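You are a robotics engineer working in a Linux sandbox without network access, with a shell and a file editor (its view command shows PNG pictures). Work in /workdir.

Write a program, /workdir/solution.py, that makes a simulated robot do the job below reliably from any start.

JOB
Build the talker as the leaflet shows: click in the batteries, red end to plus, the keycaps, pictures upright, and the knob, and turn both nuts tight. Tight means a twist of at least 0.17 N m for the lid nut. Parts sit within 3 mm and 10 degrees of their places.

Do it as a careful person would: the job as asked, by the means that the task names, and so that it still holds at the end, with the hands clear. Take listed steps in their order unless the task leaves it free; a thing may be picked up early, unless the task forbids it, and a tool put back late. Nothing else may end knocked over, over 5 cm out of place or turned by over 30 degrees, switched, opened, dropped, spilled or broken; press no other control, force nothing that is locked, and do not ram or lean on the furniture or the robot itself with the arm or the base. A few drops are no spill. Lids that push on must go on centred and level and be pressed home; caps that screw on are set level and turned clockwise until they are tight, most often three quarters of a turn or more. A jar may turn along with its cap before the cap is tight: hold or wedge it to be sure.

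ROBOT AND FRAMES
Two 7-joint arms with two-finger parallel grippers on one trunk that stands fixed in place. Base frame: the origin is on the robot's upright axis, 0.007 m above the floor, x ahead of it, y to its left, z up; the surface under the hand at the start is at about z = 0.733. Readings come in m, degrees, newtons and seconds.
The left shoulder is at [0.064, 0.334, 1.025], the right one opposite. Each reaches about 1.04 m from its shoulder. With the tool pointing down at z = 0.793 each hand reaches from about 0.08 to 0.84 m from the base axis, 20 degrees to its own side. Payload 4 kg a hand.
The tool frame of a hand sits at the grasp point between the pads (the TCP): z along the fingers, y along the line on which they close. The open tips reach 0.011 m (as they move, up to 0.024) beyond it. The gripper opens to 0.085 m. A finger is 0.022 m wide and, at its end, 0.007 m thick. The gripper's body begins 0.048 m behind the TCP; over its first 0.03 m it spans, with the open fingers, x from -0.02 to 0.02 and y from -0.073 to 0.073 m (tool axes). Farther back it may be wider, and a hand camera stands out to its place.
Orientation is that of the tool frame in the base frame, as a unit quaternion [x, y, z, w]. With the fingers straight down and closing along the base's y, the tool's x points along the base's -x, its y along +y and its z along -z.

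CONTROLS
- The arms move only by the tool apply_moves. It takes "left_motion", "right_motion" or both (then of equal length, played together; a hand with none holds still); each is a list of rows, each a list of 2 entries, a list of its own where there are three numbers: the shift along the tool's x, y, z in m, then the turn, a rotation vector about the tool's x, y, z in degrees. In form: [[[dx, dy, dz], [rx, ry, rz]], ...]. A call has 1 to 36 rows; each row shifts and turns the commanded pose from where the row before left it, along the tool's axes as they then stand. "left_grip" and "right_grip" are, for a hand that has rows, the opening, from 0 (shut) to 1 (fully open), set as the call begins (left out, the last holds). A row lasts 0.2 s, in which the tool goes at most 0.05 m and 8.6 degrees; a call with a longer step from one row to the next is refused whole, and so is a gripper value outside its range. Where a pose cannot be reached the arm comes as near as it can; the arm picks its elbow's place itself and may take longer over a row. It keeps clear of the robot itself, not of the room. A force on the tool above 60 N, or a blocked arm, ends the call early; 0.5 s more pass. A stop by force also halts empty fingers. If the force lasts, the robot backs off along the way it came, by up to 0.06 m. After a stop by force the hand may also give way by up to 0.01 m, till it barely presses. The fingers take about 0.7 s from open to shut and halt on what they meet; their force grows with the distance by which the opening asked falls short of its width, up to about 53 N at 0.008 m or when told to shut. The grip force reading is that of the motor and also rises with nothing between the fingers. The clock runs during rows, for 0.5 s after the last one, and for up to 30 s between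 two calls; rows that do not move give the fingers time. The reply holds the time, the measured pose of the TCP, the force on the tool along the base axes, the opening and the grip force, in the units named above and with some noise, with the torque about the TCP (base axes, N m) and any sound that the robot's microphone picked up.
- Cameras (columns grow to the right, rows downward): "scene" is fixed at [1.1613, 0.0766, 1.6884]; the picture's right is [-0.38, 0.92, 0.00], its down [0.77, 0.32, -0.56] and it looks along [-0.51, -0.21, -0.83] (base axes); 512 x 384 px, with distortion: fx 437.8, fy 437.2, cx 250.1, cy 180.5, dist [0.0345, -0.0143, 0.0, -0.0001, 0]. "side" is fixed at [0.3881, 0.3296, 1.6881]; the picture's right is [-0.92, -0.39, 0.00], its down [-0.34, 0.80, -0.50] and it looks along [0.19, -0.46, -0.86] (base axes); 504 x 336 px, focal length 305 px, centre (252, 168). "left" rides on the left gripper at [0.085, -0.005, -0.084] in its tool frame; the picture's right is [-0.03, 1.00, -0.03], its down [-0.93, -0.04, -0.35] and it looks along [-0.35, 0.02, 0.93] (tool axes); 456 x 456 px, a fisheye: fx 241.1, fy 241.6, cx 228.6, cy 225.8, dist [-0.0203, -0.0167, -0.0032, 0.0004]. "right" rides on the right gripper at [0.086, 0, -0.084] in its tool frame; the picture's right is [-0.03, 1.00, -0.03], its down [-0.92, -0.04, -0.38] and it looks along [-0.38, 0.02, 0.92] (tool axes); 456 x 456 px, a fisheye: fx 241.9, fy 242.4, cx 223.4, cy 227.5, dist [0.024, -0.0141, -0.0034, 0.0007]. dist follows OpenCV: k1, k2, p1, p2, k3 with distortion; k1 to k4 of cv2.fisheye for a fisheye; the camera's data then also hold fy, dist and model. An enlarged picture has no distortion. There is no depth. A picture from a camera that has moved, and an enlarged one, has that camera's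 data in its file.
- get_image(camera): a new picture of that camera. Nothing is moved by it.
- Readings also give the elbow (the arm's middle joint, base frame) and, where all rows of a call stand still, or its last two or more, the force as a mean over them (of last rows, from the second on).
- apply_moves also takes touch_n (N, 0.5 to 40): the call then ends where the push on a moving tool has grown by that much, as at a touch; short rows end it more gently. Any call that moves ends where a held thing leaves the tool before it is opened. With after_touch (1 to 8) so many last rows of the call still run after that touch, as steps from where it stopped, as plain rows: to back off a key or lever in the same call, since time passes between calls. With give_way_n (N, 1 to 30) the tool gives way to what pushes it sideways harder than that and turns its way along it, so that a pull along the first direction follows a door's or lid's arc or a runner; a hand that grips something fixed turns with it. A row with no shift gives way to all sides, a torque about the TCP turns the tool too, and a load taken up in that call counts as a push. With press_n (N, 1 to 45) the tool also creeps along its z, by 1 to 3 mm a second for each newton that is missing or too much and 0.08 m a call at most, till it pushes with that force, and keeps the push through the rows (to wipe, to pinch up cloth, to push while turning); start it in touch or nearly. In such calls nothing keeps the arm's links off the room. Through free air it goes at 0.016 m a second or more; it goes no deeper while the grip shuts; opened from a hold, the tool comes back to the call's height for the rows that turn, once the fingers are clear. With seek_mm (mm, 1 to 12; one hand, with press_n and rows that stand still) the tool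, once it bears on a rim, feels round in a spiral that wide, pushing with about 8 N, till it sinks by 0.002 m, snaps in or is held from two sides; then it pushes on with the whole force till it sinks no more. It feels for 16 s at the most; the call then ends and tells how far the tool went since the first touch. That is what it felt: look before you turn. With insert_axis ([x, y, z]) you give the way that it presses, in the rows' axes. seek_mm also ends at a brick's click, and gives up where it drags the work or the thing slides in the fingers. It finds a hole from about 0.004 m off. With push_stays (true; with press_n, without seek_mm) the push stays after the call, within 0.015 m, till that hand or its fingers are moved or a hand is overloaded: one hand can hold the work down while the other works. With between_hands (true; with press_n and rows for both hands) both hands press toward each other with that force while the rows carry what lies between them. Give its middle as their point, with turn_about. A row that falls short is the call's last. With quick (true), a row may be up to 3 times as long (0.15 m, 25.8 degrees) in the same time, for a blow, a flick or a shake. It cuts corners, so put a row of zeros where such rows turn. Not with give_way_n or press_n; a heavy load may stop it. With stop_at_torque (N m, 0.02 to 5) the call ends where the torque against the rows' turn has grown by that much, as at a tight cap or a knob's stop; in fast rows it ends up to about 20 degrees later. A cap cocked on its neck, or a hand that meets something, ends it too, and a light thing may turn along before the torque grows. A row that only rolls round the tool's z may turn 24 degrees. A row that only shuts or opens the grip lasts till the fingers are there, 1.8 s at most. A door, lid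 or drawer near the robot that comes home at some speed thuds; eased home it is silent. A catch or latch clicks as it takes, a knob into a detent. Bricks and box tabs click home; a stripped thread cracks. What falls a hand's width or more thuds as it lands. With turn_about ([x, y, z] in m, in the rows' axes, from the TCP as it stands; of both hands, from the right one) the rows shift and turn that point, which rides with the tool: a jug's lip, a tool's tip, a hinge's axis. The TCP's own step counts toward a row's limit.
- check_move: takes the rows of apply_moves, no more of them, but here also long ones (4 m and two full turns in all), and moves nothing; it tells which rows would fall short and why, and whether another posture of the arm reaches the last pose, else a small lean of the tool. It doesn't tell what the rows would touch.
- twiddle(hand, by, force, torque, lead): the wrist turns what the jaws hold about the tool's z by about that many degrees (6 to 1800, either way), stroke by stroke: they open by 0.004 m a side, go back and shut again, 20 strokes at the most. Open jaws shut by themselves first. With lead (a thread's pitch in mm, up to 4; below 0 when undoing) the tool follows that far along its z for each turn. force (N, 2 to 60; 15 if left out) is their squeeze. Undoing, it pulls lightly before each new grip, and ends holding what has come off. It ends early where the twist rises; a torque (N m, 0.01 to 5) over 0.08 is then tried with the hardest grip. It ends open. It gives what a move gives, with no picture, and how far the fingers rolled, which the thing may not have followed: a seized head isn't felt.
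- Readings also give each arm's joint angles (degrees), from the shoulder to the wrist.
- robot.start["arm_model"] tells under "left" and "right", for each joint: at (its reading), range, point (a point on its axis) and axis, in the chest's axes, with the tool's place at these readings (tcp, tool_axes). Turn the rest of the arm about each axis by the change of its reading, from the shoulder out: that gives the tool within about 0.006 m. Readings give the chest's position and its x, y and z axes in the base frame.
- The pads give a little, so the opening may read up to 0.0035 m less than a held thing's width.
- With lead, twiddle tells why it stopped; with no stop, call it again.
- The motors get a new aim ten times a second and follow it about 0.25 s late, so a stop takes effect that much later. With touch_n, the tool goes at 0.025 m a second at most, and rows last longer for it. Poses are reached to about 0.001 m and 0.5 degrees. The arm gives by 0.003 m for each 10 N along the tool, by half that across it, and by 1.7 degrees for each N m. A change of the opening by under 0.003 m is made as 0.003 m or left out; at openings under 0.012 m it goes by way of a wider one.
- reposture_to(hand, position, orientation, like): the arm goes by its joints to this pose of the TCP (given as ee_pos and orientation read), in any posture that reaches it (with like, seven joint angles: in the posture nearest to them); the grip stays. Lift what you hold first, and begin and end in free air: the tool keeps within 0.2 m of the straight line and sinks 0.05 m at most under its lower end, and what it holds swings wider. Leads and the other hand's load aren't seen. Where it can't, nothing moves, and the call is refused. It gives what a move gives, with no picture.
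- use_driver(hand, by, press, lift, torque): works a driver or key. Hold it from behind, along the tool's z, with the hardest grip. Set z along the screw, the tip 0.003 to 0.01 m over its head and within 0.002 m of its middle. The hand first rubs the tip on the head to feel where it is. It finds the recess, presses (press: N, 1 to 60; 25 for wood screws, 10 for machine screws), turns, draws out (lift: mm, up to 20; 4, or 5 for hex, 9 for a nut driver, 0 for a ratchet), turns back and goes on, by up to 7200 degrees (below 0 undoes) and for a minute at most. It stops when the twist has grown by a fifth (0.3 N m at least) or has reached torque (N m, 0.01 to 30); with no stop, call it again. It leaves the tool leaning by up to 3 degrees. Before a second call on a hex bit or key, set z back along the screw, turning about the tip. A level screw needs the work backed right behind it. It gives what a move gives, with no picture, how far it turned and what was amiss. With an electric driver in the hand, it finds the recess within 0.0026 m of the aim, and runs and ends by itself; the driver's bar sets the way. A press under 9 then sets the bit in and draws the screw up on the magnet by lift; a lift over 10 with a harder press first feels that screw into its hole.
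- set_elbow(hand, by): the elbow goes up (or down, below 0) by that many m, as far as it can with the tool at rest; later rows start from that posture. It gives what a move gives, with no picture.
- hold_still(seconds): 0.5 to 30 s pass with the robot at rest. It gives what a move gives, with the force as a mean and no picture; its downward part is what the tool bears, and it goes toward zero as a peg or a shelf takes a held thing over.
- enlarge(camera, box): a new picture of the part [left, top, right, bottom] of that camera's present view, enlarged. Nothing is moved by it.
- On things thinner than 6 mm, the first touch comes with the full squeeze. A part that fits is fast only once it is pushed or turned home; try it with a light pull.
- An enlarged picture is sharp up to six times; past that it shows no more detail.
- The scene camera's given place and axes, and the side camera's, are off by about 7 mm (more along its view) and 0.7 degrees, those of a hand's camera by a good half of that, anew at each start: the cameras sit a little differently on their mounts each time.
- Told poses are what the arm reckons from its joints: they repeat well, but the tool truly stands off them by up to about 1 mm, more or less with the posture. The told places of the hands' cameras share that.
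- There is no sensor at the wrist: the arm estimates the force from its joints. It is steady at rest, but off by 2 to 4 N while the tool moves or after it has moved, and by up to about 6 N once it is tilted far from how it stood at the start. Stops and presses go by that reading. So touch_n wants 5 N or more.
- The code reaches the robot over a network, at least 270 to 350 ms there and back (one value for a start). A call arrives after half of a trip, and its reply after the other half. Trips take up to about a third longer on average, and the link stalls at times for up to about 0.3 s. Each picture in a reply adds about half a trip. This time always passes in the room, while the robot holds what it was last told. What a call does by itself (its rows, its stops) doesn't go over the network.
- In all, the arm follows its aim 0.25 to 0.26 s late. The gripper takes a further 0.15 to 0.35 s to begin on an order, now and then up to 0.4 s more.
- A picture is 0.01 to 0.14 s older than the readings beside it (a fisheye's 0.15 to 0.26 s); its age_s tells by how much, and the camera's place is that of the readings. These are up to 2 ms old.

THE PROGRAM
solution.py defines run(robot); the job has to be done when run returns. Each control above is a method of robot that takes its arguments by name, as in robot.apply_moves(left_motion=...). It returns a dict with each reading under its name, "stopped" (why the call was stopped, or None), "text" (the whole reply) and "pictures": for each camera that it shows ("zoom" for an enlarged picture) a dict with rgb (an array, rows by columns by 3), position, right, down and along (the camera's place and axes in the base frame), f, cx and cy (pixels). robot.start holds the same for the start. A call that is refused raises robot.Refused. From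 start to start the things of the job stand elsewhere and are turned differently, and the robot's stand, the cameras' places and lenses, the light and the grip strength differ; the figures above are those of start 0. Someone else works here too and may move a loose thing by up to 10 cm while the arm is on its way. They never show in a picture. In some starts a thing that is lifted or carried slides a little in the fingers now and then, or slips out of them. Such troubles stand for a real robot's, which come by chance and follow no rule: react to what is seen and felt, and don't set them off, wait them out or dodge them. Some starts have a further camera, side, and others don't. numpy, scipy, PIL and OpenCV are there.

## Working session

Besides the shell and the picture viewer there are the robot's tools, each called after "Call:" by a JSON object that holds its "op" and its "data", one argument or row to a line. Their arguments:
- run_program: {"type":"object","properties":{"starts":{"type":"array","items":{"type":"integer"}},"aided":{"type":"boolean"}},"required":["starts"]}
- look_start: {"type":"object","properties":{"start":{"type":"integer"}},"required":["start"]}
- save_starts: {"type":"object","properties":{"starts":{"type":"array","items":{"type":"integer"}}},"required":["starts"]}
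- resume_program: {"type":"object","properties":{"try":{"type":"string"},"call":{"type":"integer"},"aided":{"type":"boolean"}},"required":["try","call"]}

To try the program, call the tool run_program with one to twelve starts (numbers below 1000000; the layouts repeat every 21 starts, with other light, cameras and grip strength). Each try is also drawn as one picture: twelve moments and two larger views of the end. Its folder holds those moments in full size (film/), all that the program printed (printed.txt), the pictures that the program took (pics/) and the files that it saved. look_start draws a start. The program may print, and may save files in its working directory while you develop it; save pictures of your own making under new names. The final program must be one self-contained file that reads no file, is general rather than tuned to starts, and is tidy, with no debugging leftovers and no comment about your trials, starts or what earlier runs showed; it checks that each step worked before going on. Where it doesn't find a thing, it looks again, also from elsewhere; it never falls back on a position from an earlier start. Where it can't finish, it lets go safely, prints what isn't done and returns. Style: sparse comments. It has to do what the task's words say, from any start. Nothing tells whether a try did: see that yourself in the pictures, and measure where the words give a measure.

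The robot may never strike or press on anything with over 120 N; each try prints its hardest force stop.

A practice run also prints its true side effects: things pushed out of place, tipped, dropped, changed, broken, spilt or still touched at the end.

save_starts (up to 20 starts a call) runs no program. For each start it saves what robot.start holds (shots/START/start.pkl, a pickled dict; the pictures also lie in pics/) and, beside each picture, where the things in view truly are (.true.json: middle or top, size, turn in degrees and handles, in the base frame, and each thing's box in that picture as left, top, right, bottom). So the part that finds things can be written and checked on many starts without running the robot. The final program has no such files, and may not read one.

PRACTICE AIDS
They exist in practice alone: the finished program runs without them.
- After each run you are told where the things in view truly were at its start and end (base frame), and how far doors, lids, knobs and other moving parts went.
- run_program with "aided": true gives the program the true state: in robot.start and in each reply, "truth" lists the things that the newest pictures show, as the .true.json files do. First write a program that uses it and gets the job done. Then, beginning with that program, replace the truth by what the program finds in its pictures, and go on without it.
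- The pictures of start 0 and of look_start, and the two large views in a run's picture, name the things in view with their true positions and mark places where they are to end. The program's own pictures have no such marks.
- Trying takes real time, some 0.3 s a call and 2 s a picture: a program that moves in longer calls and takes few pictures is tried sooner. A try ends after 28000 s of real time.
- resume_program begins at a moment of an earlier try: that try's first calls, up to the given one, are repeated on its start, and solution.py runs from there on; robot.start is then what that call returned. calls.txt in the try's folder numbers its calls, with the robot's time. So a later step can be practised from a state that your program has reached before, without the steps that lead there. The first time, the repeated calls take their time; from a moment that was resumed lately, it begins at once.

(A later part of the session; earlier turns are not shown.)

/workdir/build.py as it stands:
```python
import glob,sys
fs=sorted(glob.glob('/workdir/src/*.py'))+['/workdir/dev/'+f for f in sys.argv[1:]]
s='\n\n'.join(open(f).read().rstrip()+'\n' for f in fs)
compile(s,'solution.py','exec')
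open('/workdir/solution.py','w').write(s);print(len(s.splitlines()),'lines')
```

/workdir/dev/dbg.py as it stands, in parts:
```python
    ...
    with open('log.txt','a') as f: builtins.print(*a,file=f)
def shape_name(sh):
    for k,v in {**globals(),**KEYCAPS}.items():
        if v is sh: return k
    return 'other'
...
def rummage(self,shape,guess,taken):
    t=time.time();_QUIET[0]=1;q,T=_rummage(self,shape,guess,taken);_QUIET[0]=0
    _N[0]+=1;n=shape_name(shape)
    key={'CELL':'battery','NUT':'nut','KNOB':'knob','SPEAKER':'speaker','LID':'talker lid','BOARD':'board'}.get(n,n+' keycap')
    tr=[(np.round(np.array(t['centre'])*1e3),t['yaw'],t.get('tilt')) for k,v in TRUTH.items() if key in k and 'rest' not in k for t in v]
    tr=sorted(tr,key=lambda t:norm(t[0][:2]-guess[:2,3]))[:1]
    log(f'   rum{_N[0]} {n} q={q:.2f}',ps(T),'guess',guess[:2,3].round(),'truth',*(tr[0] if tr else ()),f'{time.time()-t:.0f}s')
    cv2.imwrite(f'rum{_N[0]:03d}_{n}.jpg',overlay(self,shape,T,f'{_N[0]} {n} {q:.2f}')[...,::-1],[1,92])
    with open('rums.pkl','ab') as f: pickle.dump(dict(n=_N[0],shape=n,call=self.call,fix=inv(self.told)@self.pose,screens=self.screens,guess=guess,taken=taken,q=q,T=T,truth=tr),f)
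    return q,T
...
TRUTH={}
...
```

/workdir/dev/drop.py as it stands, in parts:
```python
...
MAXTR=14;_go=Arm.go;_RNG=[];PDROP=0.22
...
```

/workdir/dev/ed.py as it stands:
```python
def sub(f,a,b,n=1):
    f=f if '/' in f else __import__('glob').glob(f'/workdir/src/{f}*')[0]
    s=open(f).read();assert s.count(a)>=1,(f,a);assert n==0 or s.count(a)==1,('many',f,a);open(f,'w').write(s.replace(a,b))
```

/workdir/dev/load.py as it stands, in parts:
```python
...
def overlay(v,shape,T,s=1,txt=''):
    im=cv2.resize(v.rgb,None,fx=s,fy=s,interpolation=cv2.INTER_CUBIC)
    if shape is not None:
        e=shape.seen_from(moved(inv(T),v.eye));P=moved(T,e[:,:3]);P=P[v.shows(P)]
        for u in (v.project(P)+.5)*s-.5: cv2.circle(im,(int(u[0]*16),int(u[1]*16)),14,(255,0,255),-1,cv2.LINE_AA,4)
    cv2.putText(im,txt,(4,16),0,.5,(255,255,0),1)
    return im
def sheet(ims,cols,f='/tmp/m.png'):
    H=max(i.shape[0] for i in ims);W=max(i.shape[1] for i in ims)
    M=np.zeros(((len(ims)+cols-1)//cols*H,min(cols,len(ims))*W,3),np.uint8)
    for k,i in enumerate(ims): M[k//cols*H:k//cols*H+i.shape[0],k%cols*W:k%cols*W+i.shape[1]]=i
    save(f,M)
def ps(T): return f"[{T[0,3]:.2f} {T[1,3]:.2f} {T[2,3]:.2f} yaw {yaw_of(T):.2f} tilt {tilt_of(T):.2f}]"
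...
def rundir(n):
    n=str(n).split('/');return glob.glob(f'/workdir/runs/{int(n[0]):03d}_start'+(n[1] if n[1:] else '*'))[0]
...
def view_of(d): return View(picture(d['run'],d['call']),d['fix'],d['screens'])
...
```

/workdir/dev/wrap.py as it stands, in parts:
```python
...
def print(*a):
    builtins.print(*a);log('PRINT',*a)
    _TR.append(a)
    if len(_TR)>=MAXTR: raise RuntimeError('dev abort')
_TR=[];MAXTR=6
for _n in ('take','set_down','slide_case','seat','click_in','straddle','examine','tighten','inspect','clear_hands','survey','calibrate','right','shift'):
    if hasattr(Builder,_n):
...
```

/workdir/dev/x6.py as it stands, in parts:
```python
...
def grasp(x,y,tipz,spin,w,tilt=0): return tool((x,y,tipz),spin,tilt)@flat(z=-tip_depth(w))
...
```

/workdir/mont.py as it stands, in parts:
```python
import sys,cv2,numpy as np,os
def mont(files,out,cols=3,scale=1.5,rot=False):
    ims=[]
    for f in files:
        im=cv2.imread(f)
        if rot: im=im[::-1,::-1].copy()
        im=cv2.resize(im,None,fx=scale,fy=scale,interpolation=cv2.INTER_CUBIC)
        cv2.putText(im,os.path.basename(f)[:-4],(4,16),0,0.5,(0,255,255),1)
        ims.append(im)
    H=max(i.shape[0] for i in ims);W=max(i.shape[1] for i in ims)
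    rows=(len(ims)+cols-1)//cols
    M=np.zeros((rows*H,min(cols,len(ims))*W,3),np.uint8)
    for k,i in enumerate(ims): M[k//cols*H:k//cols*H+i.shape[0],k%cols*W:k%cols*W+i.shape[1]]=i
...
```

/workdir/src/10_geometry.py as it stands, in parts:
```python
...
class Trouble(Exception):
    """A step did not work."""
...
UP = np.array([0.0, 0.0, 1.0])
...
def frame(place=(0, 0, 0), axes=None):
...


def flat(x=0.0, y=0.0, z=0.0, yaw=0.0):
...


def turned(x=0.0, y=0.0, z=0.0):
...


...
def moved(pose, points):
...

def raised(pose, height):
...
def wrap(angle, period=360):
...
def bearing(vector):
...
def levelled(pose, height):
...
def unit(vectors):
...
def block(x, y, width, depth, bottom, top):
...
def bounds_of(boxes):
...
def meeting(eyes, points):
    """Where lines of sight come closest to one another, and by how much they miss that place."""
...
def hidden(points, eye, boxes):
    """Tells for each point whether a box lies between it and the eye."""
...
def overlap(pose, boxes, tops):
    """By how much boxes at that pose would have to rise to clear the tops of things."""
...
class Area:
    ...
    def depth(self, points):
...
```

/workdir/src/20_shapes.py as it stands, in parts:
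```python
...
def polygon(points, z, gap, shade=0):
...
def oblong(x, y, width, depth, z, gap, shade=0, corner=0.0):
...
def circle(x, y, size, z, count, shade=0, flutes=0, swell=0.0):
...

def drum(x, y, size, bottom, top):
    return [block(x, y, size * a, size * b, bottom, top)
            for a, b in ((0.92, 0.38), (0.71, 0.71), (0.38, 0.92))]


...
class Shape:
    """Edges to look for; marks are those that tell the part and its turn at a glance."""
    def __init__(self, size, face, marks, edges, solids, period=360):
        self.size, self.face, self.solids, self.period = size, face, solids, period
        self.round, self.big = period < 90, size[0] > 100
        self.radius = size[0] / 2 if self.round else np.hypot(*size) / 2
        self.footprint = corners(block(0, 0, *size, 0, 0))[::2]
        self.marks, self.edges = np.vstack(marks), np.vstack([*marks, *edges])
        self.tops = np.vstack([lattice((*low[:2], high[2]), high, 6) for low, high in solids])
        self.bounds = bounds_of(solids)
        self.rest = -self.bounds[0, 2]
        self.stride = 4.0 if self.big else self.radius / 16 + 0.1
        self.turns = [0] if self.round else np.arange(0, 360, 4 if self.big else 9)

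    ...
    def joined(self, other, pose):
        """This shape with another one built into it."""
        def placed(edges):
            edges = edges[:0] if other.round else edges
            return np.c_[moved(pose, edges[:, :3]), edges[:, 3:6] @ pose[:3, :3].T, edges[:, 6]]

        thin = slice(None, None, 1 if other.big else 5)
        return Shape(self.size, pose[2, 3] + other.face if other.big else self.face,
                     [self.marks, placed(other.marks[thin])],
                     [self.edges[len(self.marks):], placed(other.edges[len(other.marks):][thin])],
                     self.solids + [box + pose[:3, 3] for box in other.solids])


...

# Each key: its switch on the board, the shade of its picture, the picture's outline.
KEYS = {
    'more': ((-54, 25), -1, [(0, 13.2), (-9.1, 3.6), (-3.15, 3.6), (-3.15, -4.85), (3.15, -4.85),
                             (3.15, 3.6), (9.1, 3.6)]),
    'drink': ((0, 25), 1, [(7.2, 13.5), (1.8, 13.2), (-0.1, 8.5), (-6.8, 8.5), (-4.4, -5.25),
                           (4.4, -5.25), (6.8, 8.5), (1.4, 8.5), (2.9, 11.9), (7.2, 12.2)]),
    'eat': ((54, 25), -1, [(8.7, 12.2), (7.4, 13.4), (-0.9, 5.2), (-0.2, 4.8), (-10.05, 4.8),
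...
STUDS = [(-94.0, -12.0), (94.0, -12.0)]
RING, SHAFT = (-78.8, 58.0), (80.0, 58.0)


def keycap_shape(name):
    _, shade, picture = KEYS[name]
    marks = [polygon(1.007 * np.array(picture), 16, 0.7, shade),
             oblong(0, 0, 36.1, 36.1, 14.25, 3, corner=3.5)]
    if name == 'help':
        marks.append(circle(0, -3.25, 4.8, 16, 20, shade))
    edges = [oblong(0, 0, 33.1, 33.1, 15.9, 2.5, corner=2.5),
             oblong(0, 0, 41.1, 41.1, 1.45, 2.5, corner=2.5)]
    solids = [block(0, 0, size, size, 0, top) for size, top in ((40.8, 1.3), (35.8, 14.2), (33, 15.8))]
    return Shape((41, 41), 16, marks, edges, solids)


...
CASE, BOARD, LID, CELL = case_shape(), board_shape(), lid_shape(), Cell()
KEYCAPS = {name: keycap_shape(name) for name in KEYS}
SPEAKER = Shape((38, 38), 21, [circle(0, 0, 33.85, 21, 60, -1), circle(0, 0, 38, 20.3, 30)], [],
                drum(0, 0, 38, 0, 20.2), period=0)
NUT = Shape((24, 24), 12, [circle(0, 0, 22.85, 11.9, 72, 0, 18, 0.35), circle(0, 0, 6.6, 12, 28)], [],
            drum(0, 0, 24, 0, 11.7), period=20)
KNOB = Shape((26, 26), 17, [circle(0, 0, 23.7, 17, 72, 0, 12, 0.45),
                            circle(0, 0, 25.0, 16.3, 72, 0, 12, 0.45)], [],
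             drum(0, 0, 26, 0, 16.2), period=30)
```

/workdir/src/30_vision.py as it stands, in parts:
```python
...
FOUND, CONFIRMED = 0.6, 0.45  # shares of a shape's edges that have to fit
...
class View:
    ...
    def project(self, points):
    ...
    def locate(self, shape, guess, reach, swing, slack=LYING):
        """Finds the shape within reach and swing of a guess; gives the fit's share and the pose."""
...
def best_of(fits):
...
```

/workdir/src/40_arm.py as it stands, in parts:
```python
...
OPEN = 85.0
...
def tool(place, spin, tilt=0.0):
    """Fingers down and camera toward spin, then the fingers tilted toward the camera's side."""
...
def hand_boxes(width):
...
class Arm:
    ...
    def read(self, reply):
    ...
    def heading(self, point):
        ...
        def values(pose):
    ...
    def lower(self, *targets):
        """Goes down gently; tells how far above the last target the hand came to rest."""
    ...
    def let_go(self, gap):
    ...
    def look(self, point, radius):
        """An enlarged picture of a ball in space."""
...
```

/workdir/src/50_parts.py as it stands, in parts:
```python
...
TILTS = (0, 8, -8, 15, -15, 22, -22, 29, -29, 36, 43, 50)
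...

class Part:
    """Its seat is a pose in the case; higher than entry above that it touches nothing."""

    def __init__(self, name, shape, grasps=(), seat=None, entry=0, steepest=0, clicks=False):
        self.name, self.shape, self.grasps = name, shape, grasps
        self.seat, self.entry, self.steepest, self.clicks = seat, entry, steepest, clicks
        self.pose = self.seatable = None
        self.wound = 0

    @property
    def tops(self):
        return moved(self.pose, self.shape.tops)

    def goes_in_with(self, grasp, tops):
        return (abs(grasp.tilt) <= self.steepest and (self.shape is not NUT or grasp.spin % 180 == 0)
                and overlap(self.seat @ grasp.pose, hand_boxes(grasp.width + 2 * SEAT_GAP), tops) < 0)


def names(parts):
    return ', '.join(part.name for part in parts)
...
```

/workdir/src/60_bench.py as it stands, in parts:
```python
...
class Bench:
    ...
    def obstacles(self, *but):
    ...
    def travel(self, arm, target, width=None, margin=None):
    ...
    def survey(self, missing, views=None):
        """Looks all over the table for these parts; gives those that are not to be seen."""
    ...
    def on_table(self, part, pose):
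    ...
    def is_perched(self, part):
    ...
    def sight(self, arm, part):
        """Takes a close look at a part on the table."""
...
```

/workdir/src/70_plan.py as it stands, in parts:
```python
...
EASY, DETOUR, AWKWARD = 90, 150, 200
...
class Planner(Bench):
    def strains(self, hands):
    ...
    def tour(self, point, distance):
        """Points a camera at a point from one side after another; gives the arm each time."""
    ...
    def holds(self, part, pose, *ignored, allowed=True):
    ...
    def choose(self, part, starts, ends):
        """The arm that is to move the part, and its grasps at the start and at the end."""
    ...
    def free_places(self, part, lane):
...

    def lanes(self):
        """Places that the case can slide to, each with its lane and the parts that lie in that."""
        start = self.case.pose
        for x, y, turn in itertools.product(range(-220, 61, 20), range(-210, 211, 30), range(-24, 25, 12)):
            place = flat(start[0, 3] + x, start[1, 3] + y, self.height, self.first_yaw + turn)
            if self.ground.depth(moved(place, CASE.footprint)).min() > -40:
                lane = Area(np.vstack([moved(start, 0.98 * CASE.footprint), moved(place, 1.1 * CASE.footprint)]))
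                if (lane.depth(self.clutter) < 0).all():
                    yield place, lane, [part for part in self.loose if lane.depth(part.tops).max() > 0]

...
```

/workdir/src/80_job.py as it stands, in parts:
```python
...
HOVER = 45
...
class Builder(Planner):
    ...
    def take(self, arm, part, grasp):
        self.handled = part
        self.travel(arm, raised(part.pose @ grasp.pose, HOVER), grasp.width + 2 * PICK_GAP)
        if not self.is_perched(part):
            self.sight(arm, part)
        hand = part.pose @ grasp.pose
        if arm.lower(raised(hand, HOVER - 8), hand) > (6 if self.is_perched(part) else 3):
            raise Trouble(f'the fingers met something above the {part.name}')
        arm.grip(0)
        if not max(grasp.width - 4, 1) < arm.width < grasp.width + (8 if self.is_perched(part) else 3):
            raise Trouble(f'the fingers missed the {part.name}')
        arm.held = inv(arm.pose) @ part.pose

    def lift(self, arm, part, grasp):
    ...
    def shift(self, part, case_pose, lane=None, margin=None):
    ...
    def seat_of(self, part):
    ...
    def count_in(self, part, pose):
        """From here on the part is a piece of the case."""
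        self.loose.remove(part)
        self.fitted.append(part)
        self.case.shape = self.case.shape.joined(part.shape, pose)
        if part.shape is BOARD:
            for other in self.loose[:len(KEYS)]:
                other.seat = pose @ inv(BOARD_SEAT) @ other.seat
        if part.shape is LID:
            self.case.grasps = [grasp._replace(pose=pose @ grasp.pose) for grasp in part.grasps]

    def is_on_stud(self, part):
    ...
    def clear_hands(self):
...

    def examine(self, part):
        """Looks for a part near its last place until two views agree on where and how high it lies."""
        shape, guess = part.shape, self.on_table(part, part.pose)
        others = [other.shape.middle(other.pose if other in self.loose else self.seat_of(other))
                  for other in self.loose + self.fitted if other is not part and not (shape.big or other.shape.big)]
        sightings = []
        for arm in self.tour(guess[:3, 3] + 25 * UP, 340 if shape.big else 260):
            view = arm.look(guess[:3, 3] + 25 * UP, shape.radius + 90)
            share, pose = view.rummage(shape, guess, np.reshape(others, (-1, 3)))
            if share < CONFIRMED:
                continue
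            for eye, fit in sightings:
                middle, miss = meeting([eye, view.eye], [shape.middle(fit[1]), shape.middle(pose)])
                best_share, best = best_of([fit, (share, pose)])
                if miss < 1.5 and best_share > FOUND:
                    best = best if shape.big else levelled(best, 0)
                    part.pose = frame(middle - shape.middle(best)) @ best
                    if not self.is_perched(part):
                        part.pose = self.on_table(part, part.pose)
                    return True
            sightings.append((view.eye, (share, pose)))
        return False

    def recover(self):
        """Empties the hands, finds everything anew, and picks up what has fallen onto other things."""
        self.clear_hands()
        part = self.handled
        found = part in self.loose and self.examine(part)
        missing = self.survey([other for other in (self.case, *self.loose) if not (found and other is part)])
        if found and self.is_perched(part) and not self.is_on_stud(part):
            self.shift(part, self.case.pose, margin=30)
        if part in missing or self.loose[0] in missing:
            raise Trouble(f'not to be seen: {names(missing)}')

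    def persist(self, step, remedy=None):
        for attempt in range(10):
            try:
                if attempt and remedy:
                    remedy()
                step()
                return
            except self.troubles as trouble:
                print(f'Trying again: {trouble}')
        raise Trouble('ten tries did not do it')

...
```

```bash
cd /workdir; for s in 1 2 3; do echo == $s; grep -h "rum[0-9]" runs/044_start$s/log.txt | sed 's/  */ /g' | awk 'NR<=16' | cut -c1-150; done; ls runs/044_start1/rum*help* | head -3; ls runs/044_start2/rum*SPEAKER* | head -3;  ls runs/044_start3/rum*SPEAKER* | head -3; python3 mont.py 3 0.9 $(ls runs/044_start1/rum*help* | head -2) $(ls runs/044_start2/rum*SPEAKER* | head -2) $(ls runs/044_start3/rum*SPEAKER* | head -2)
```

```text
== 1
 rum40 eat q=0.86 [697.77 -196.98 746.52 yaw -126.89 tilt 0.46] guess [ 683. -165.] truth [ 697. -198. 757.] -127.0 0 41s
 rum41 eat q=0.82 [697.80 -195.10 752.74 yaw -127.40 tilt 0.91] guess [ 683. -165.] truth [ 697. -198. 757.] -127.0 0 31s
 rum42 eat q=0.84 [679.39 -157.33 748.14 yaw -161.39 tilt 0.97] guess [ 680. -160.] truth [ 679. -158. 757.] -162.0 0 37s
 rum43 eat q=0.88 [679.22 -157.03 749.00 yaw -161.85 tilt 0.53] guess [ 680. -160.] truth [ 679. -158. 757.] -162.0 0 47s
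 rum56 help q=0.48 [663.22 -66.15 767.17 yaw -72.55 tilt 11.10] guess [ 720. -140.] truth [775. -70. 796.] 15.0 0 33s
 rum57 help q=0.48 [664.87 -67.96 782.44 yaw -74.79 tilt 9.79] guess [ 720. -140.] truth [775. -70. 796.] 15.0 0 33s
 rum58 help q=0.47 [662.58 -65.44 759.01 yaw -74.03 tilt 11.82] guess [ 720. -140.] truth [775. -70. 796.] 15.0 0 37s
 rum59 help q=0.53 [655.03 -51.91 765.07 yaw -75.17 tilt 41.27] guess [ 720. -140.] truth [775. -70. 796.] 15.0 0 31s
 rum60 help q=0.49 [722.34 -51.23 783.50 yaw -74.91 tilt 8.88] guess [ 720. -140.] truth [775. -70. 796.] 15.0 0 32s
 rum61 help q=0.48 [663.79 -69.55 790.29 yaw -74.15 tilt 13.83] guess [ 720. -140.] truth [775. -70. 796.] 15.0 0 31s
 rum62 help q=0.45 [663.53 -68.28 769.74 yaw -74.65 tilt 24.17] guess [ 720. -140.] truth [775. -70. 796.] 15.0 0 30s
 rum63 help q=0.55 [655.54 -60.93 777.21 yaw -74.92 tilt 45.40] guess [ 720. -140.] truth [775. -70. 796.] 15.0 0 32s
 rum64 help q=0.49 [720.42 -49.00 779.08 yaw -74.50 tilt 13.14] guess [ 720. -140.] truth [775. -70. 796.] 15.0 0 30s
 rum65 help q=0.48 [664.92 -68.10 782.29 yaw -74.98 tilt 9.36] guess [ 720. -140.] truth [775. -70. 796.] 15.0 0 31s
 rum66 help q=0.47 [710.40 -47.39 764.31 yaw -77.07 tilt 32.77] guess [ 720. -140.] truth [775. -70. 796.] 15.0 0 31s
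 rum67 help q=0.55 [656.19 -61.33 777.69 yaw -74.48 tilt 45.14] guess [ 720. -140.] truth [775. -70. 796.] 15.0 0 31s
== 2
 rum14 CELL q=0.83 [640.31 -140.10 756.95 yaw 9.68 tilt 2.29] guess [ 729. -187.] truth [ 673. -312. 746.] -176.0 0 14s
 rum15 CELL q=0.69 [642.07 -139.63 755.49 yaw 8.73 tilt 25.11] guess [ 729. -187.] truth [ 673. -312. 746.] -176.0 0 14s
 rum16 CELL q=0.76 [652.32 -316.67 743.64 yaw -2.88 tilt 49.74] guess [ 660. -300.] truth [ 673. -312. 746.] -176.0 0 16s
 rum17 CELL q=0.81 [653.97 -315.80 751.25 yaw -2.04 tilt 48.55] guess [ 660. -300.] truth [ 673. -312. 746.] -176.0 0 22s
 rum19 CELL q=0.82 [654.87 -309.97 742.49 yaw 70.66 tilt 26.55] guess [ 658. -307.] truth [ 673. -312. 746.] -176.0 0 13s
 rum20 CELL q=0.82 [657.12 -308.98 750.55 yaw 69.85 tilt 6.43] guess [ 658. -307.] truth [ 673. -312. 746.] -176.0 0 13s
 rum22 CELL q=0.68 [678.19 -323.86 765.56 yaw 28.42 tilt 32.47] guess [ 650. -258.] truth [ 673. -312. 746.] -176.0 0 21s
 rum23 CELL q=0.56 [674.24 -311.08 767.13 yaw 23.52 tilt 26.06] guess [ 650. -258.] truth [ 673. -312. 746.] -176.0 0 13s
 rum28 CELL q=0.81 [684.87 -399.42 745.45 yaw 177.06 tilt 31.46] guess [ 709. -401.] truth [ 584. -635. 746.] 86.0 0 13s
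 rum29 CELL q=0.74 [685.69 -400.19 748.91 yaw 177.58 tilt 34.83] guess [ 709. -401.] truth [ 584. -635. 746.] 86.0 0 14s
 rum34 SPEAKER q=0.55 [738.42 -75.52 739.73 yaw 51.88 tilt 34.72] guess [748. -83.] truth [ 800. -164. 750.] -83.0 180 3s
 rum35 SPEAKER q=0.54 [774.77 -26.01 743.94 yaw 51.96 tilt 6.79] guess [748. -83.] truth [ 800. -164. 750.] -83.0 180 3s
 rum36 SPEAKER q=0.56 [787.77 -18.95 725.48 yaw 51.37 tilt 21.50] guess [748. -83.] truth [ 800. -164. 750.] -83.0 180 3s
 rum37 SPEAKER q=0.56 [735.25 -79.46 752.28 yaw 61.72 tilt 45.17] guess [748. -83.] truth [ 800. -164. 750.] -83.0 180 3s
 rum38 SPEAKER q=0.62 [753.06 -90.60 732.63 yaw 43.94 tilt 31.05] guess [748. -83.] truth [ 800. -164. 750.] -83.0 180 3s
 rum39 SPEAKER q=0.59 [783.58 -24.61 727.34 yaw 51.11 tilt 16.32] guess [748. -83.] truth [ 800. -164. 750.] -83.0 180 3s
== 3
 rum12 CELL q=0.86 [568.73 172.11 739.17 yaw 86.74 tilt 19.44] guess [600. 220.] truth [831. 22. 759.] 70.0 0 13s
 rum13 CELL q=0.90 [568.21 172.26 739.90 yaw 86.60 tilt 1.82] guess [600. 220.] truth [831. 22. 759.] 70.0 0 13s
 rum21 SPEAKER q=0.55 [865.84 -157.04 714.32 yaw 83.68 tilt 40.54] guess [819. -59.] truth [815. -73. 742.] 176.0 180 3s
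 rum22 SPEAKER q=0.52 [876.15 -164.29 702.55 yaw 91.36 tilt 42.18] guess [819. -59.] truth [815. -73. 742.] 176.0 180 3s
 rum23 SPEAKER q=0.53 [836.48 -152.22 744.87 yaw 88.43 tilt 24.41] guess [819. -59.] truth [815. -73. 742.] 176.0 180 5s
 rum24 SPEAKER q=0.54 [862.74 -146.63 750.67 yaw 84.28 tilt 44.07] guess [819. -59.] truth [815. -73. 742.] 176.0 180 4s
 rum25 SPEAKER q=0.52 [856.30 -141.40 736.08 yaw 93.77 tilt 39.39] guess [819. -59.] truth [815. -73. 742.] 176.0 180 3s
 rum26 SPEAKER q=0.51 [835.80 -152.04 745.92 yaw 88.42 tilt 23.97] guess [819. -59.] truth [815. -73. 742.] 176.0 180 3s
 rum27 SPEAKER q=0.56 [863.44 -149.31 737.56 yaw 87.60 tilt 41.31] guess [819. -59.] truth [815. -73. 742.] 176.0 180 2s
 rum28 SPEAKER q=0.49 [861.95 -149.81 723.71 yaw 91.19 tilt 37.41] guess [819. -59.] truth [815. -73. 742.] 176.0 180 2s
 rum29 SPEAKER q=0.53 [876.57 -149.67 696.40 yaw 95.68 tilt 39.77] guess [819. -59.] truth [815. -73. 742.] 176.0 180 4s
 rum30 SPEAKER q=0.55 [858.52 -150.15 713.65 yaw 89.82 tilt 26.50] guess [819. -59.] truth [815. -73. 742.] 176.0 180 3s
 rum31 SPEAKER q=0.53 [876.83 -165.59 700.58 yaw 88.39 tilt 41.67] guess [819. -59.] truth [815. -73. 742.] 176.0 180 4s
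 rum32 SPEAKER q=0.53 [877.00 -149.46 697.23 yaw 95.76 tilt 41.91] guess [819. -59.] truth [815. -73. 742.] 176.0 180 3s
 rum33 SPEAKER q=0.57 [862.97 -146.72 751.47 yaw 83.64 tilt 45.90] guess [819. -59.] truth [815. -73. 742.] 176.0 180 4s
 rum34 SPEAKER q=0.54 [876.35 -164.41 702.38 yaw 90.62 tilt 42.73] guess [819. -59.] truth [815. -73. 742.] 176.0 180 4s
runs/044_start1/rum056_help.jpg
runs/044_start1/rum057_help.jpg
runs/044_start1/rum058_help.jpg
runs/044_start2/rum034_SPEAKER.jpg
runs/044_start2/rum035_SPEAKER.jpg
runs/044_start2/rum036_SPEAKER.jpg
runs/044_start3/rum021_SPEAKER.jpg
runs/044_start3/rum022_SPEAKER.jpg
runs/044_start3/rum023_SPEAKER.jpg
```

View /tmp/m.png

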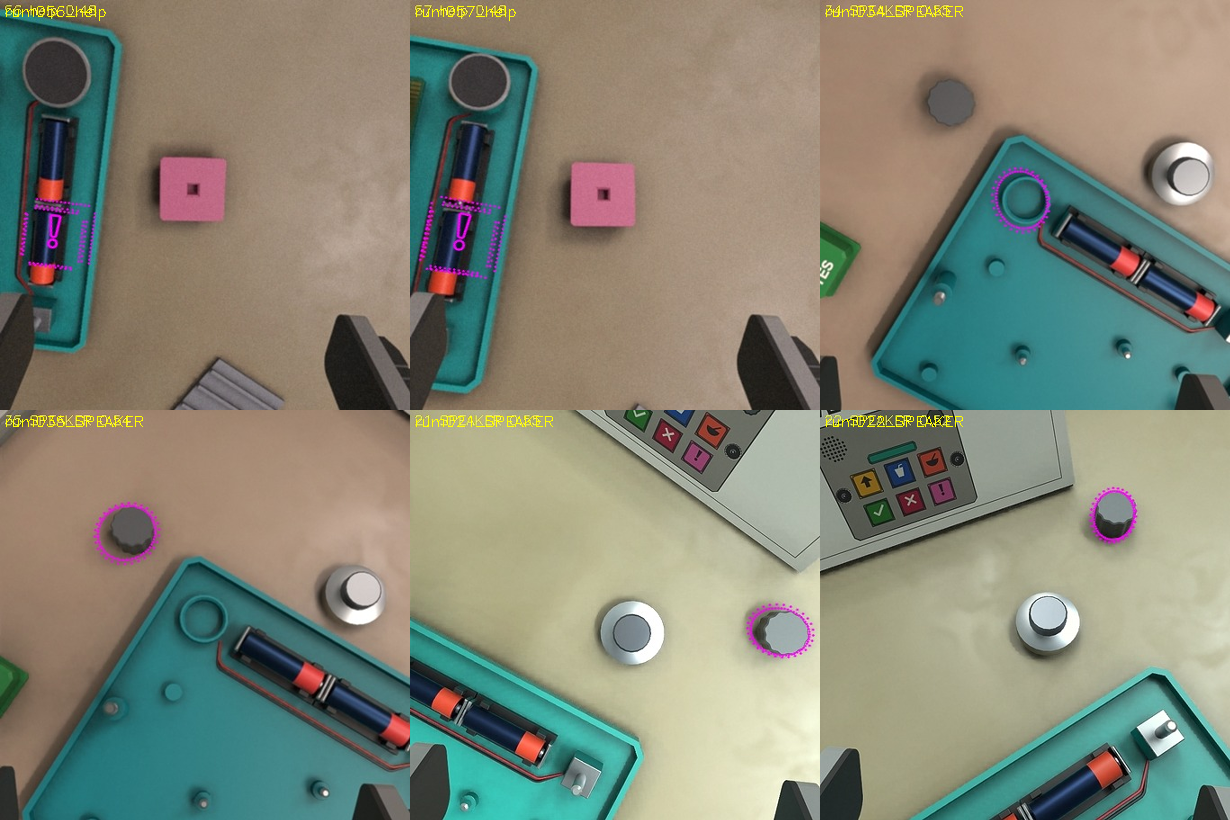

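```bash
cd /workdir/dev && cp -r ../src src_v3 && cat >> load.py <<'E'
def rums(n):
    out={}
    with open(rundir(n)+'/rums.pkl','rb') as f:
        while True:
            try: d=pickle.load(f)
            except EOFError: return out
            d['run']=n;out[d['n']]=d
def crop(v,P,h):
    import copy
    v=copy.copy(v);c=(v.project(np.array(P,float)).astype(int)-h).clip(0)
    v.rgb=v.rgb[c[1]:c[1]+2*h,c[0]:c[0]+2*h];v.centre=v.centre-c;return v
E
cat > t14.py <<'E'
from load import *
ims=[]
S=Shape((38,38),21,[circle(0,0,20,21,40),circle(0,0,38,2,60)],[],drum(0,0,20,0,20.5),period=0)
K=Shape((41,41),16,[oblong(0,0,41,41,16,2,corner=2.5),oblong(0,0,7.5,7.5,16,1)],[],[block(0,0,40,40,0,15.7)],period=90)
for r,ns,sh,g in (('44/3',(21,22,23,24),S,flat(815,-73,731.2)),('44/2',(34,35),S,flat(800,-164,739.5)),('44/1',(56,57,58),K,flat(735,-150,748.5,20))):
    R=rums(r)
    for n in ns:
        v=view_of(R[n]);q,T=v.locate(sh,g,30,45);print(q,ps(T),v.rgb.shape)
        ims.append(overlay(crop(v,T[:3,3]+10*UP,55),sh,T,3.6))
sheet(ims,3)
E
python3 t14.py
```

```text
0.7660566230100223 [814.57 -72.90 731.28 yaw 5.71 tilt 0.00] (456, 456, 3)
0.749903016906854 [814.96 -72.84 730.97 yaw 0.47 tilt 0.00] (456, 456, 3)
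0.5733191124523317 [814.61 -72.50 731.27 yaw 0.18 tilt 0.00] (456, 456, 3)
0.7922057244067093 [814.37 -73.02 731.27 yaw 5.80 tilt 0.00] (456, 456, 3)
0.6716543404185953 [800.62 -164.03 739.42 yaw 0.16 tilt 0.00] (456, 456, 3)
0.6275567465563321 [800.51 -164.14 739.51 yaw -0.01 tilt 0.00] (456, 456, 3)
0.9071043565003953 [724.89 -130.19 749.20 yaw 24.10 tilt 0.00] (456, 456, 3)
0.9071503309799247 [724.80 -130.28 748.79 yaw 24.09 tilt 0.00] (456, 456, 3)
0.8901541057828374 [724.27 -130.54 748.48 yaw 24.03 tilt 0.00] (456, 456, 3)
```

View /tmp/m.png

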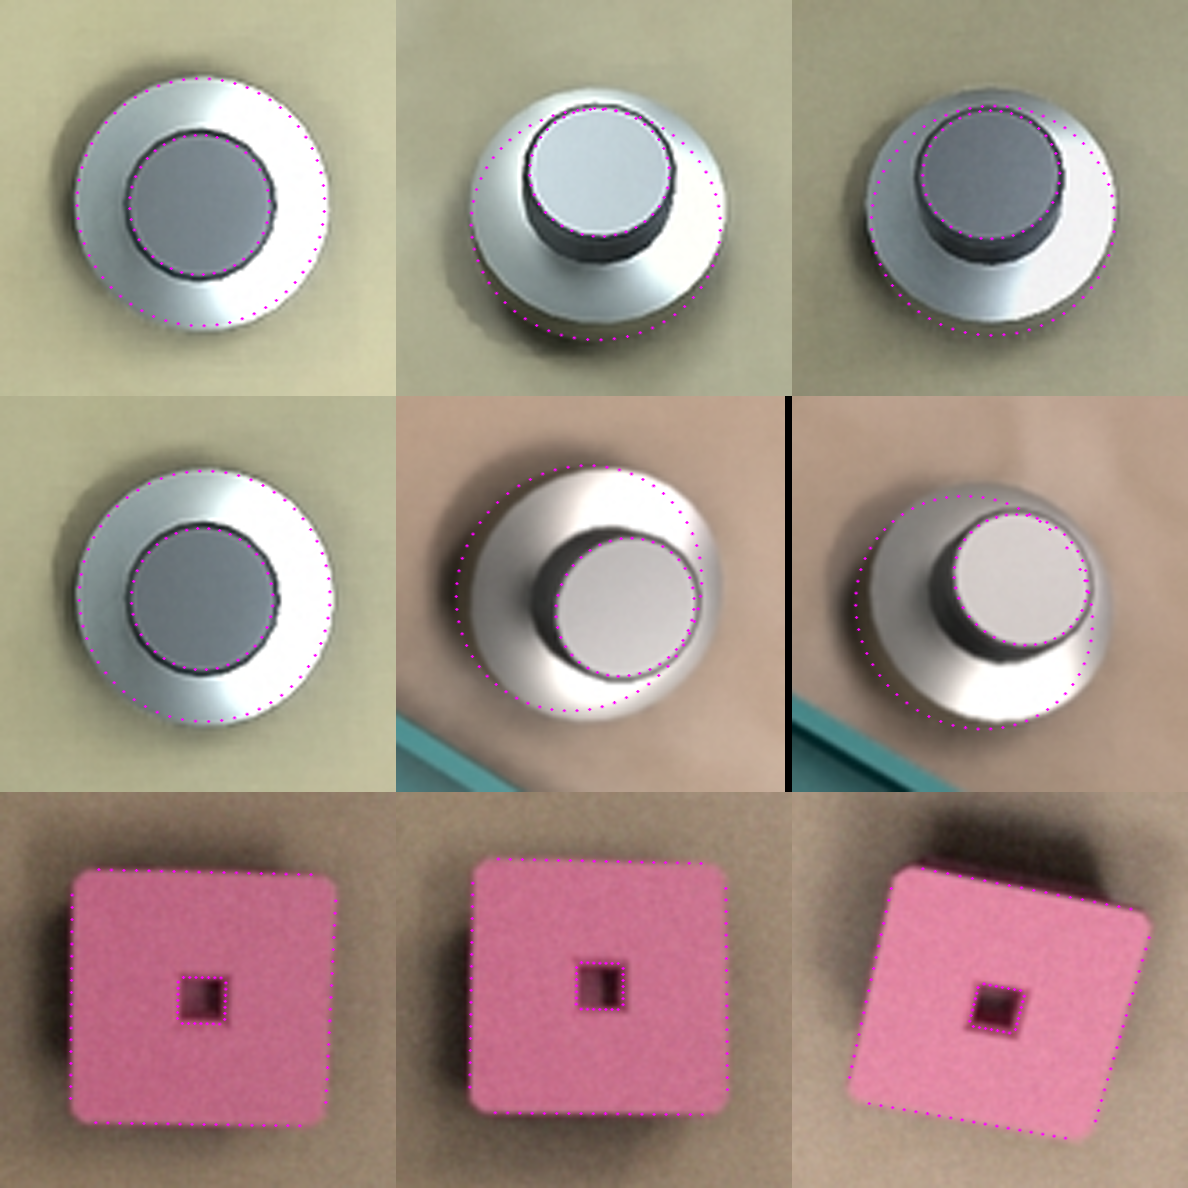

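```bash
cd /workdir/dev && python3 - <<'E'
from ed import sub
sub('20','''def drum(x, y, size''','''def placed(pose, edges):
    return np.c_[moved(pose, edges[:, :3]), edges[:, 3:6] @ pose[:3, :3].T, edges[:, 6]]


def drum(x, y, size''')
sub('20','''        def placed(edges):
            edges = edges[:0] if other.round else edges
            return np.c_[moved(pose, edges[:, :3]), edges[:, 3:6] @ pose[:3, :3].T, edges[:, 6]]

        thin = slice(None, None, 1 if other.big else 5)
''','''        some = slice(0 if other.round else None, None, 1 if other.big else 5)
''')
sub('20','some = slice(0 if other.round else None, None, 1','some = slice(None, 0 if other.round else None, 1')
sub('20','placed(other.marks[thin])','placed(pose, other.marks[some])')
sub('20','placed(other.edges[len(other.marks):][thin])','placed(pose, other.edges[len(other.marks):][some])')
sub('20','np.arange(0, 360, 4 if self.big else 9)','np.arange(0, period, 4 if self.big else 9)')
sub('20','''# Each key: its''','''class Toppled(Shape):
    """A part that has tipped over about y, so that the point pivot of its axis is over the origin.
    Barrels are its round sections, each with size, bottom and top."""

    def __init__(self, angle, pivot, edges, solids=(), barrels=(), period=360):
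        self.angle, self.barrels = angle, barrels
        self.rims = np.vstack([*edges, *(circle(0, 0, size, z, 48) for size, *ends in barrels for z in ends)])
        self.body = [*solids, *(box for barrel in barrels for box in drum(0, 0, *barrel))]
        turn = turned(y=angle) @ flat(z=-pivot)
        self.turn = raised(turn, -placed(turn, self.rims)[:, 2].min())
        edges = placed(self.turn, self.rims)
        box = bounds_of([edges[:, :3]])
        super().__init__(2 * abs(box).max(0)[:2], box[1, 2] / 2, [edges], [], [box], period)

    def seen_from(self, eye, coarse=False):
        eye, edges = moved(inv(self.turn), eye), [self.rims]
        for (size, bottom, top), side in itertools.product(self.barrels, (-1, 1)):
            angle = bearing(eye) + side * np.degrees(np.arccos(min(size / 2 / norm(eye[:2]), 1)))
            outline = [(size / 2, 0, z, 0, 0, 1, 0) for z in np.arange(bottom + 1, top - 0.5)]
            edges.append(placed(flat(yaw=angle), np.array(outline)))
        edges = np.vstack(edges)
        return placed(self.turn, edges[~hidden(edges[:, :3], eye, self.body)])


# Each key: its''')
sub('20','''def keycap_shape(name):
    _, shade, picture = KEYS[name]
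    marks = [polygon(1.007 * np.array(picture), 16, 0.7, shade),
             oblong(0, 0, 36.1, 36.1, 14.25, 3, corner=3.5)]
    if name == 'help':
        marks.append(circle(0, -3.25, 4.8, 16, 20, shade))
    edges = [oblong(0, 0, 33.1, 33.1, 15.9, 2.5, corner=2.5),
             oblong(0, 0, 41.1, 41.1, 1.45, 2.5, corner=2.5)]
    solids = [block(0, 0, size, size, 0, top) for size, top in ((40.8, 1.3), (35.8, 14.2), (33, 15.8))]
    return Shape((41, 41), 16, marks, edges, solids)
''','''CAP_EDGES = [oblong(0, 0, 36.1, 36.1, 14.25, 3, corner=3.5), oblong(0, 0, 33.1, 33.1, 15.9, 2.5, corner=2.5),
             oblong(0, 0, 41.1, 41.1, 1.45, 2.5, corner=2.5)]
CAP_SOLIDS = [block(0, 0, size, size, 0, top) for size, top in ((40.8, 1.3), (35.8, 14.2), (33, 15.8))]


def keycap_shape(name):
    _, shade, picture = KEYS[name]
    marks = [polygon(1.007 * np.array(picture), 16, 0.7, shade), CAP_EDGES[0]]
    if name == 'help':
        marks.append(circle(0, -3.25, 4.8, 16, 20, shade))
    return Shape((41, 41), 16, marks, CAP_EDGES[1:], CAP_SOLIDS)
''')
sub('20','''(80.0, 58.0)


CAP_EDGES''','''(80.0, 58.0)
CAP_EDGES''')
sub('50','''class Part:''','''def tipping(shape, tip, width):
    """A toppled shape with the grasps from which the hand can tilt far enough to tip it back."""
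    if shape.angle == 180:
        return shape, [grasp for grasp in grasps(tip, width, range(0, 360, 30 if shape.round else 90))
                       if grasp.tilt in (min(TILTS), max(TILTS))]
    return shape, [grasp for grasp in grasps(tip, width, (0, 180))
                   if (grasp.tilt > 20 if grasp.spin else grasp.tilt <= 0)]


def toppled_forms(shape):
    """The other ways in which a part can come to lie after a fall."""
    if shape is NUT:
        holes = [circle(0, 0, 6.6, z, 20) for z in (0, 12)]
        return [tipping(Toppled(90, 6, holes, barrels=[(23.2, 0.2, 11.8)]), 3, 24)]
    if shape is KNOB:
        body = dict(edges=[circle(0, 0, 7, 0, 24)], barrels=[(25.1, 0.2, 16.5)])
        return [tipping(Toppled(180, 8, **body, period=0), 3, 25.5), tipping(Toppled(90, 8, **body), 3, 25.5)]
    if shape is SPEAKER:
        body = dict(edges=[circle(0, 0, 33.85, 21, 48, -1)], barrels=[(21.8, 0.3, 8.5), (38, 14, 20.5)])
        return [tipping(Toppled(180, 17, **body, period=0), 12.5, 22), tipping(Toppled(59, 17, **body), 8, 38)]
    if shape in KEYCAPS.values():
        body = dict(edges=[*CAP_EDGES[:2], oblong(0, 0, 41, 41, 0, 2, corner=2.5), oblong(0, 0, 7.8, 7.8, 0, 1)],
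                    solids=CAP_SOLIDS)
        return [tipping(Toppled(180, 5, **body, period=90), 3, 41), tipping(Toppled(101, 5, **body), 9, 41)]
    return []


class Part:''')
sub('50','''        self.name, self.shape, self.grasps = name, shape, grasps
''','''        self.name, self.shape = name, shape
        self.forms = dict([(shape, grasps), *toppled_forms(shape)])
''')
sub('50','''    @property
    def tops''','''    @property
    def grasps(self):
        return self.forms[self.shape]

    @property
    def toppled(self):
        return isinstance(self.shape, Toppled)

    @property
    def tops''')
sub('80','''        self.case.shape = self.case.shape.joined(part.shape, pose)
        if part.shape is BOARD:''','''        grips = self.case.grasps
        if part.shape is LID:
            grips = [grasp._replace(pose=pose @ grasp.pose) for grasp in part.grasps]
        self.case.shape = self.case.shape.joined(part.shape, pose)
        self.case.forms = {self.case.shape: grips}
        if part.shape is BOARD:''')
sub('80','''        if part.shape is LID:
            self.case.grasps = [grasp._replace(pose=pose @ grasp.pose) for grasp in part.grasps]
''','')
E
cat > t14.py <<'E'
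from load import *
V=[]
for r,ns,g in (('44/3',(21,22,23,24),flat(815,-73,731.2)),('44/2',(34,35,36,37),flat(800,-164,739.5))):
    R=rums(r);V+=[(view_of(R[n]),g) for n in ns]
def sc(m,mb,mt,rb):
    sh=Toppled(180,17,[circle(0, 0, 33.85, 21, 48, -1)],barrels=[(m,mb,mt),(38,rb,20.5)],period=0)
    return np.array([v.locate(sh,g,5,0)[0] for v,g in V])
for a in [(21.8,.3,8.5,rb) for rb in (13,14,15)]+[(21.8,.3,mt,14) for mt in (7,8,9,10)]+[(m,mb,8.5,14) for m in (20.6,21.2,22) for mb in (0,.8)]: print(a,sc(*a))
E
python3 t14.py
```

```text
(21.8, 0.3, 8.5, 13) [0.15 0.63 0.79 0.15 0.8  0.41 0.59 0.73]
(21.8, 0.3, 8.5, 14) [0.15 0.78 0.75 0.15 0.76 0.64 0.55 0.7 ]
(21.8, 0.3, 8.5, 15) [0.15 0.73 0.66 0.15 0.72 0.68 0.53 0.64]
(21.8, 0.3, 7, 14) [0.15 0.76 0.72 0.15 0.7  0.67 0.48 0.71]
(21.8, 0.3, 8, 14) [0.15 0.76 0.74 0.15 0.76 0.65 0.47 0.68]
(21.8, 0.3, 9, 14) [0.15 0.73 0.77 0.15 0.75 0.64 0.5  0.68]
(21.8, 0.3, 10, 14) [0.15 0.71 0.78 0.15 0.73 0.65 0.38 0.7 ]
(20.6, 0, 8.5, 14) [0.15 0.77 0.71 0.15 0.68 0.6  0.34 0.58]
(20.6, 0.8, 8.5, 14) [0.15 0.76 0.7  0.15 0.69 0.57 0.32 0.63]
(21.2, 0, 8.5, 14) [0.15 0.76 0.71 0.15 0.74 0.58 0.36 0.69]
(21.2, 0.8, 8.5, 14) [0.15 0.75 0.71 0.15 0.67 0.66 0.31 0.6 ]
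(22, 0, 8.5, 14) [0.15 0.77 0.74 0.15 0.74 0.68 0.47 0.69]
(22, 0.8, 8.5, 14) [0.15 0.64 0.76 0.15 0.76 0.66 0.52 0.66]
```

```bash
cd /workdir/dev && python3 - <<'E'
from ed import sub
sub('20','''        self.angle, self.barrels = angle, barrels
''','''        self.angle, self.boxes, self.barrels = angle, boxes, barrels
''')
sub('20','edges, solids=(), barrels=()','edges, boxes=(), barrels=()')
sub('50','solids=CAP_SOLIDS','boxes=CAP_SOLIDS')
sub('50','33.85, 21, 48, -1)','33.85, 21, 48)')
sub('20','''        self.body = [*solids, *(box for barrel in barrels for box in drum(0, 0, *barrel))]
''','')
sub('20','''        return placed(self.turn, edges[~hidden(edges[:, :3], eye, self.body)])
''','''        out = hidden(edges[:, :3], eye, self.boxes)
        x, y, z = (edges[:, :3] + np.arange(0.5, 40)[:, None, None] * unit(eye - edges[:, :3])).T
        for size, bottom, top in self.barrels:
            out |= ((np.hypot(x, y) < size / 2) & (bottom < z) & (z < top)).any(1)
        return placed(self.turn, edges[~out])
''')
s=open('/workdir/src/80_job.py').read()
a=s.index('    def examine');b=s.index('    def persist')
s=s[:a]+'''    def examine(self, part):
        """Looks for a part near its last place until two views agree on where and how it lies."""
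        guess, big = self.on_table(part, part.pose), part.shape.big
        others = [other.shape.middle(other.pose if other in self.loose else self.seat_of(other))
                  for other in self.loose + self.fitted if other is not part and not (big or other.shape.big)]
        sightings = {shape: [] for shape in part.forms}
        for arm in self.tour(guess[:3, 3] + 25 * UP, 340 if big else 260):
            view, agreed = arm.look(guess[:3, 3] + 25 * UP, part.shape.radius + 90), []
            for shape, earlier in sightings.items():
                share, pose = view.rummage(shape, guess, np.reshape(others, (-1, 3)))
                if share < CONFIRMED:
                    continue
                for eye, fit in earlier:
                    middle, miss = meeting([eye, view.eye], [shape.middle(fit[1]), shape.middle(pose)])
                    best_share, best = best_of([fit, (share, pose)])
                    if miss < 1.5 and best_share > FOUND:
                        best = best if big else levelled(best, 0)
                        agreed.append((share + fit[0], shape, frame(middle - shape.middle(best)) @ best))
                earlier.append((view.eye, (share, pose)))
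            if agreed:
                _, part.shape, part.pose = best_of(agreed)
                if not self.is_perched(part):
                    part.pose = self.on_table(part, part.pose)
                return True
        return False

    def tip(self, part):
        """Takes a toppled part with the hand tilted one way and sets it down tilted the other way."""
        picks = self.holds(part, part.pose)
        arm, grasp, _ = self.choose(part, picks, picks)
        hand = self.clearing(arm, part, max(TILTS) if grasp.tilt <= 0 else min(TILTS))
        self.lift(arm, part, grasp)
        self.travel(arm, hand)
        clearance = moved(hand @ arm.held, part.shape.edges[:, :3])[:, 2].min() - self.height
        arm.lower(raised(hand, -clearance - 1))
        arm.let_go(12)

    def stand_up(self, part):
        self.handled = part
        for _ in range(6):
            if not self.examine(part):
                break
            if not part.toppled:
                return
            self.tip(part)
        raise Trouble(f'the {part.name} has toppled over')

    def recover(self):
        """Empties the hands, finds everything anew, and stands what has fallen on the bare table."""
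        self.clear_hands()
        part = self.handled
        found = part in self.loose and self.examine(part)
        missing = self.survey([other for other in (self.case, *self.loose) if not (found and other is part)])
        for other in self.loose:
            if other.toppled and other not in missing:
                self.stand_up(other)
        if found and self.is_perched(part) and not self.is_on_stud(part):
            self.shift(part, self.case.pose, margin=30)
        if part in missing or self.loose[0] in missing:
            raise Trouble(f'not to be seen: {names(missing)}')

'''+s[b:]
open('/workdir/src/80_job.py','w').write(s)
sub('80','''        if not self.is_perched(part):
            self.sight(arm, part)
        hand = part.pose @ grasp.pose
        if arm.lower(raised(hand, HOVER - 8), hand) > (6 if self.is_perched(part) else 3):''','''        fallen = part.toppled or self.is_perched(part)
        if not fallen:
            self.sight(arm, part)
        hand = part.pose @ grasp.pose
        if arm.lower(raised(hand, HOVER - 8), hand) > (6 if fallen else 3):''')
sub('80','(8 if self.is_perched(part) else 3)','(8 if fallen else 3)')
sub('70','''    def lanes(self):''','''    def clearing(self, arm, part, tilt):
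        """A tool pose with that tilt over a bare spot, away from the table's edges."""
        spots = np.unique([place[:3, 3] for place in self.free_places(part, None)], axis=0).reshape(-1, 3)
        hands = np.array([tool(spot + 65 * UP, arm.heading(spot) + turn, tilt)
                          for spot in spots for turn in range(-120, 121, 40)]).reshape(-1, 4, 4)
        costs = (self.strains(hands)[self.arms.index(arm)] - self.ground.depth(hands[:, :3, 3]).clip(max=100)
                 + norm(hands[:, :2, 3] - part.pose[:2, 3], axis=1) / 10)
        tops = self.obstacles(part)
        for hand in hands[np.argsort(costs)[:np.count_nonzero(costs < AWKWARD)]]:
            if overlap(hand, hand_boxes(OPEN), tops) < -45:
                return hand
        raise Trouble(f'there is no room to tip the {part.name} over')

    def lanes(self):''')
E
cat > topple.py <<'E'
# ---- dev only: topples parts on purpose
def _build(self):
    self.persist(self.calibrate);self.persist(self.take_stock)
    for part in [self.loose[i] for i in WHICH]:
        try:
            up=part.shape;self.handled=part
            picks=self.holds(part,part.pose,allowed=np.array([g.tilt in(-29,50) for g in part.grasps]))
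            arm,grasp,_=self.choose(part,picks,picks)
            for k in range(2):
                hand=self.clearing(arm,part,56 if grasp.tilt<=0 else -33)
                self.lift(arm,part,grasp);self.travel(arm,hand);arm.lower(raised(hand,-50));arm.let_go(12)
                ok=self.examine(part)
                print(part.name,'toppled',k,ok,getattr(part.shape,'angle',0),tr(part))
                if k or not part.toppled or part.shape.angle==180: break
                part.pose=part.pose@flat(yaw=180)
                picks=self.holds(part,part.pose,allowed=np.array([g.tilt in(-29,50) for g in part.grasps]))
                arm,grasp,_=self.choose(part,picks,picks)
            self.stand_up(part);print(part.name,'stood up',tr(part))
        except Trouble as t:
            print('TROUBLE',t,tr(part));self.clear_hands()
def tr(part): return [(t['centre'],t['yaw'],t.get('tilt')) for k,v in TRUTH.items() if part.name in k for t in v]
Builder.build=_build;MAXTR=40;WHICH=(2,4,-1,-2)
E
python3 - <<'E'
from ed import sub
sub('./dbg.py',"def shape_name(sh):\n","def shape_name(sh):\n    if isinstance(sh,Toppled): return f'T{sh.angle}_{len(sh.barrels)}'\n")
sub('./dbg.py',"for k,v in TRUTH.items() if key in k and 'rest' not in k for t in v]","for k,v in TRUTH.items() if (key in k or n[0]=='T') and 'rest' not in k for t in v]")
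sub('./wrap.py',"'right','shift'","'tip','shift'")
E
cd .. && python3 build.py dbg.py wrap.py topple.py
```

```text
1825 lines
```

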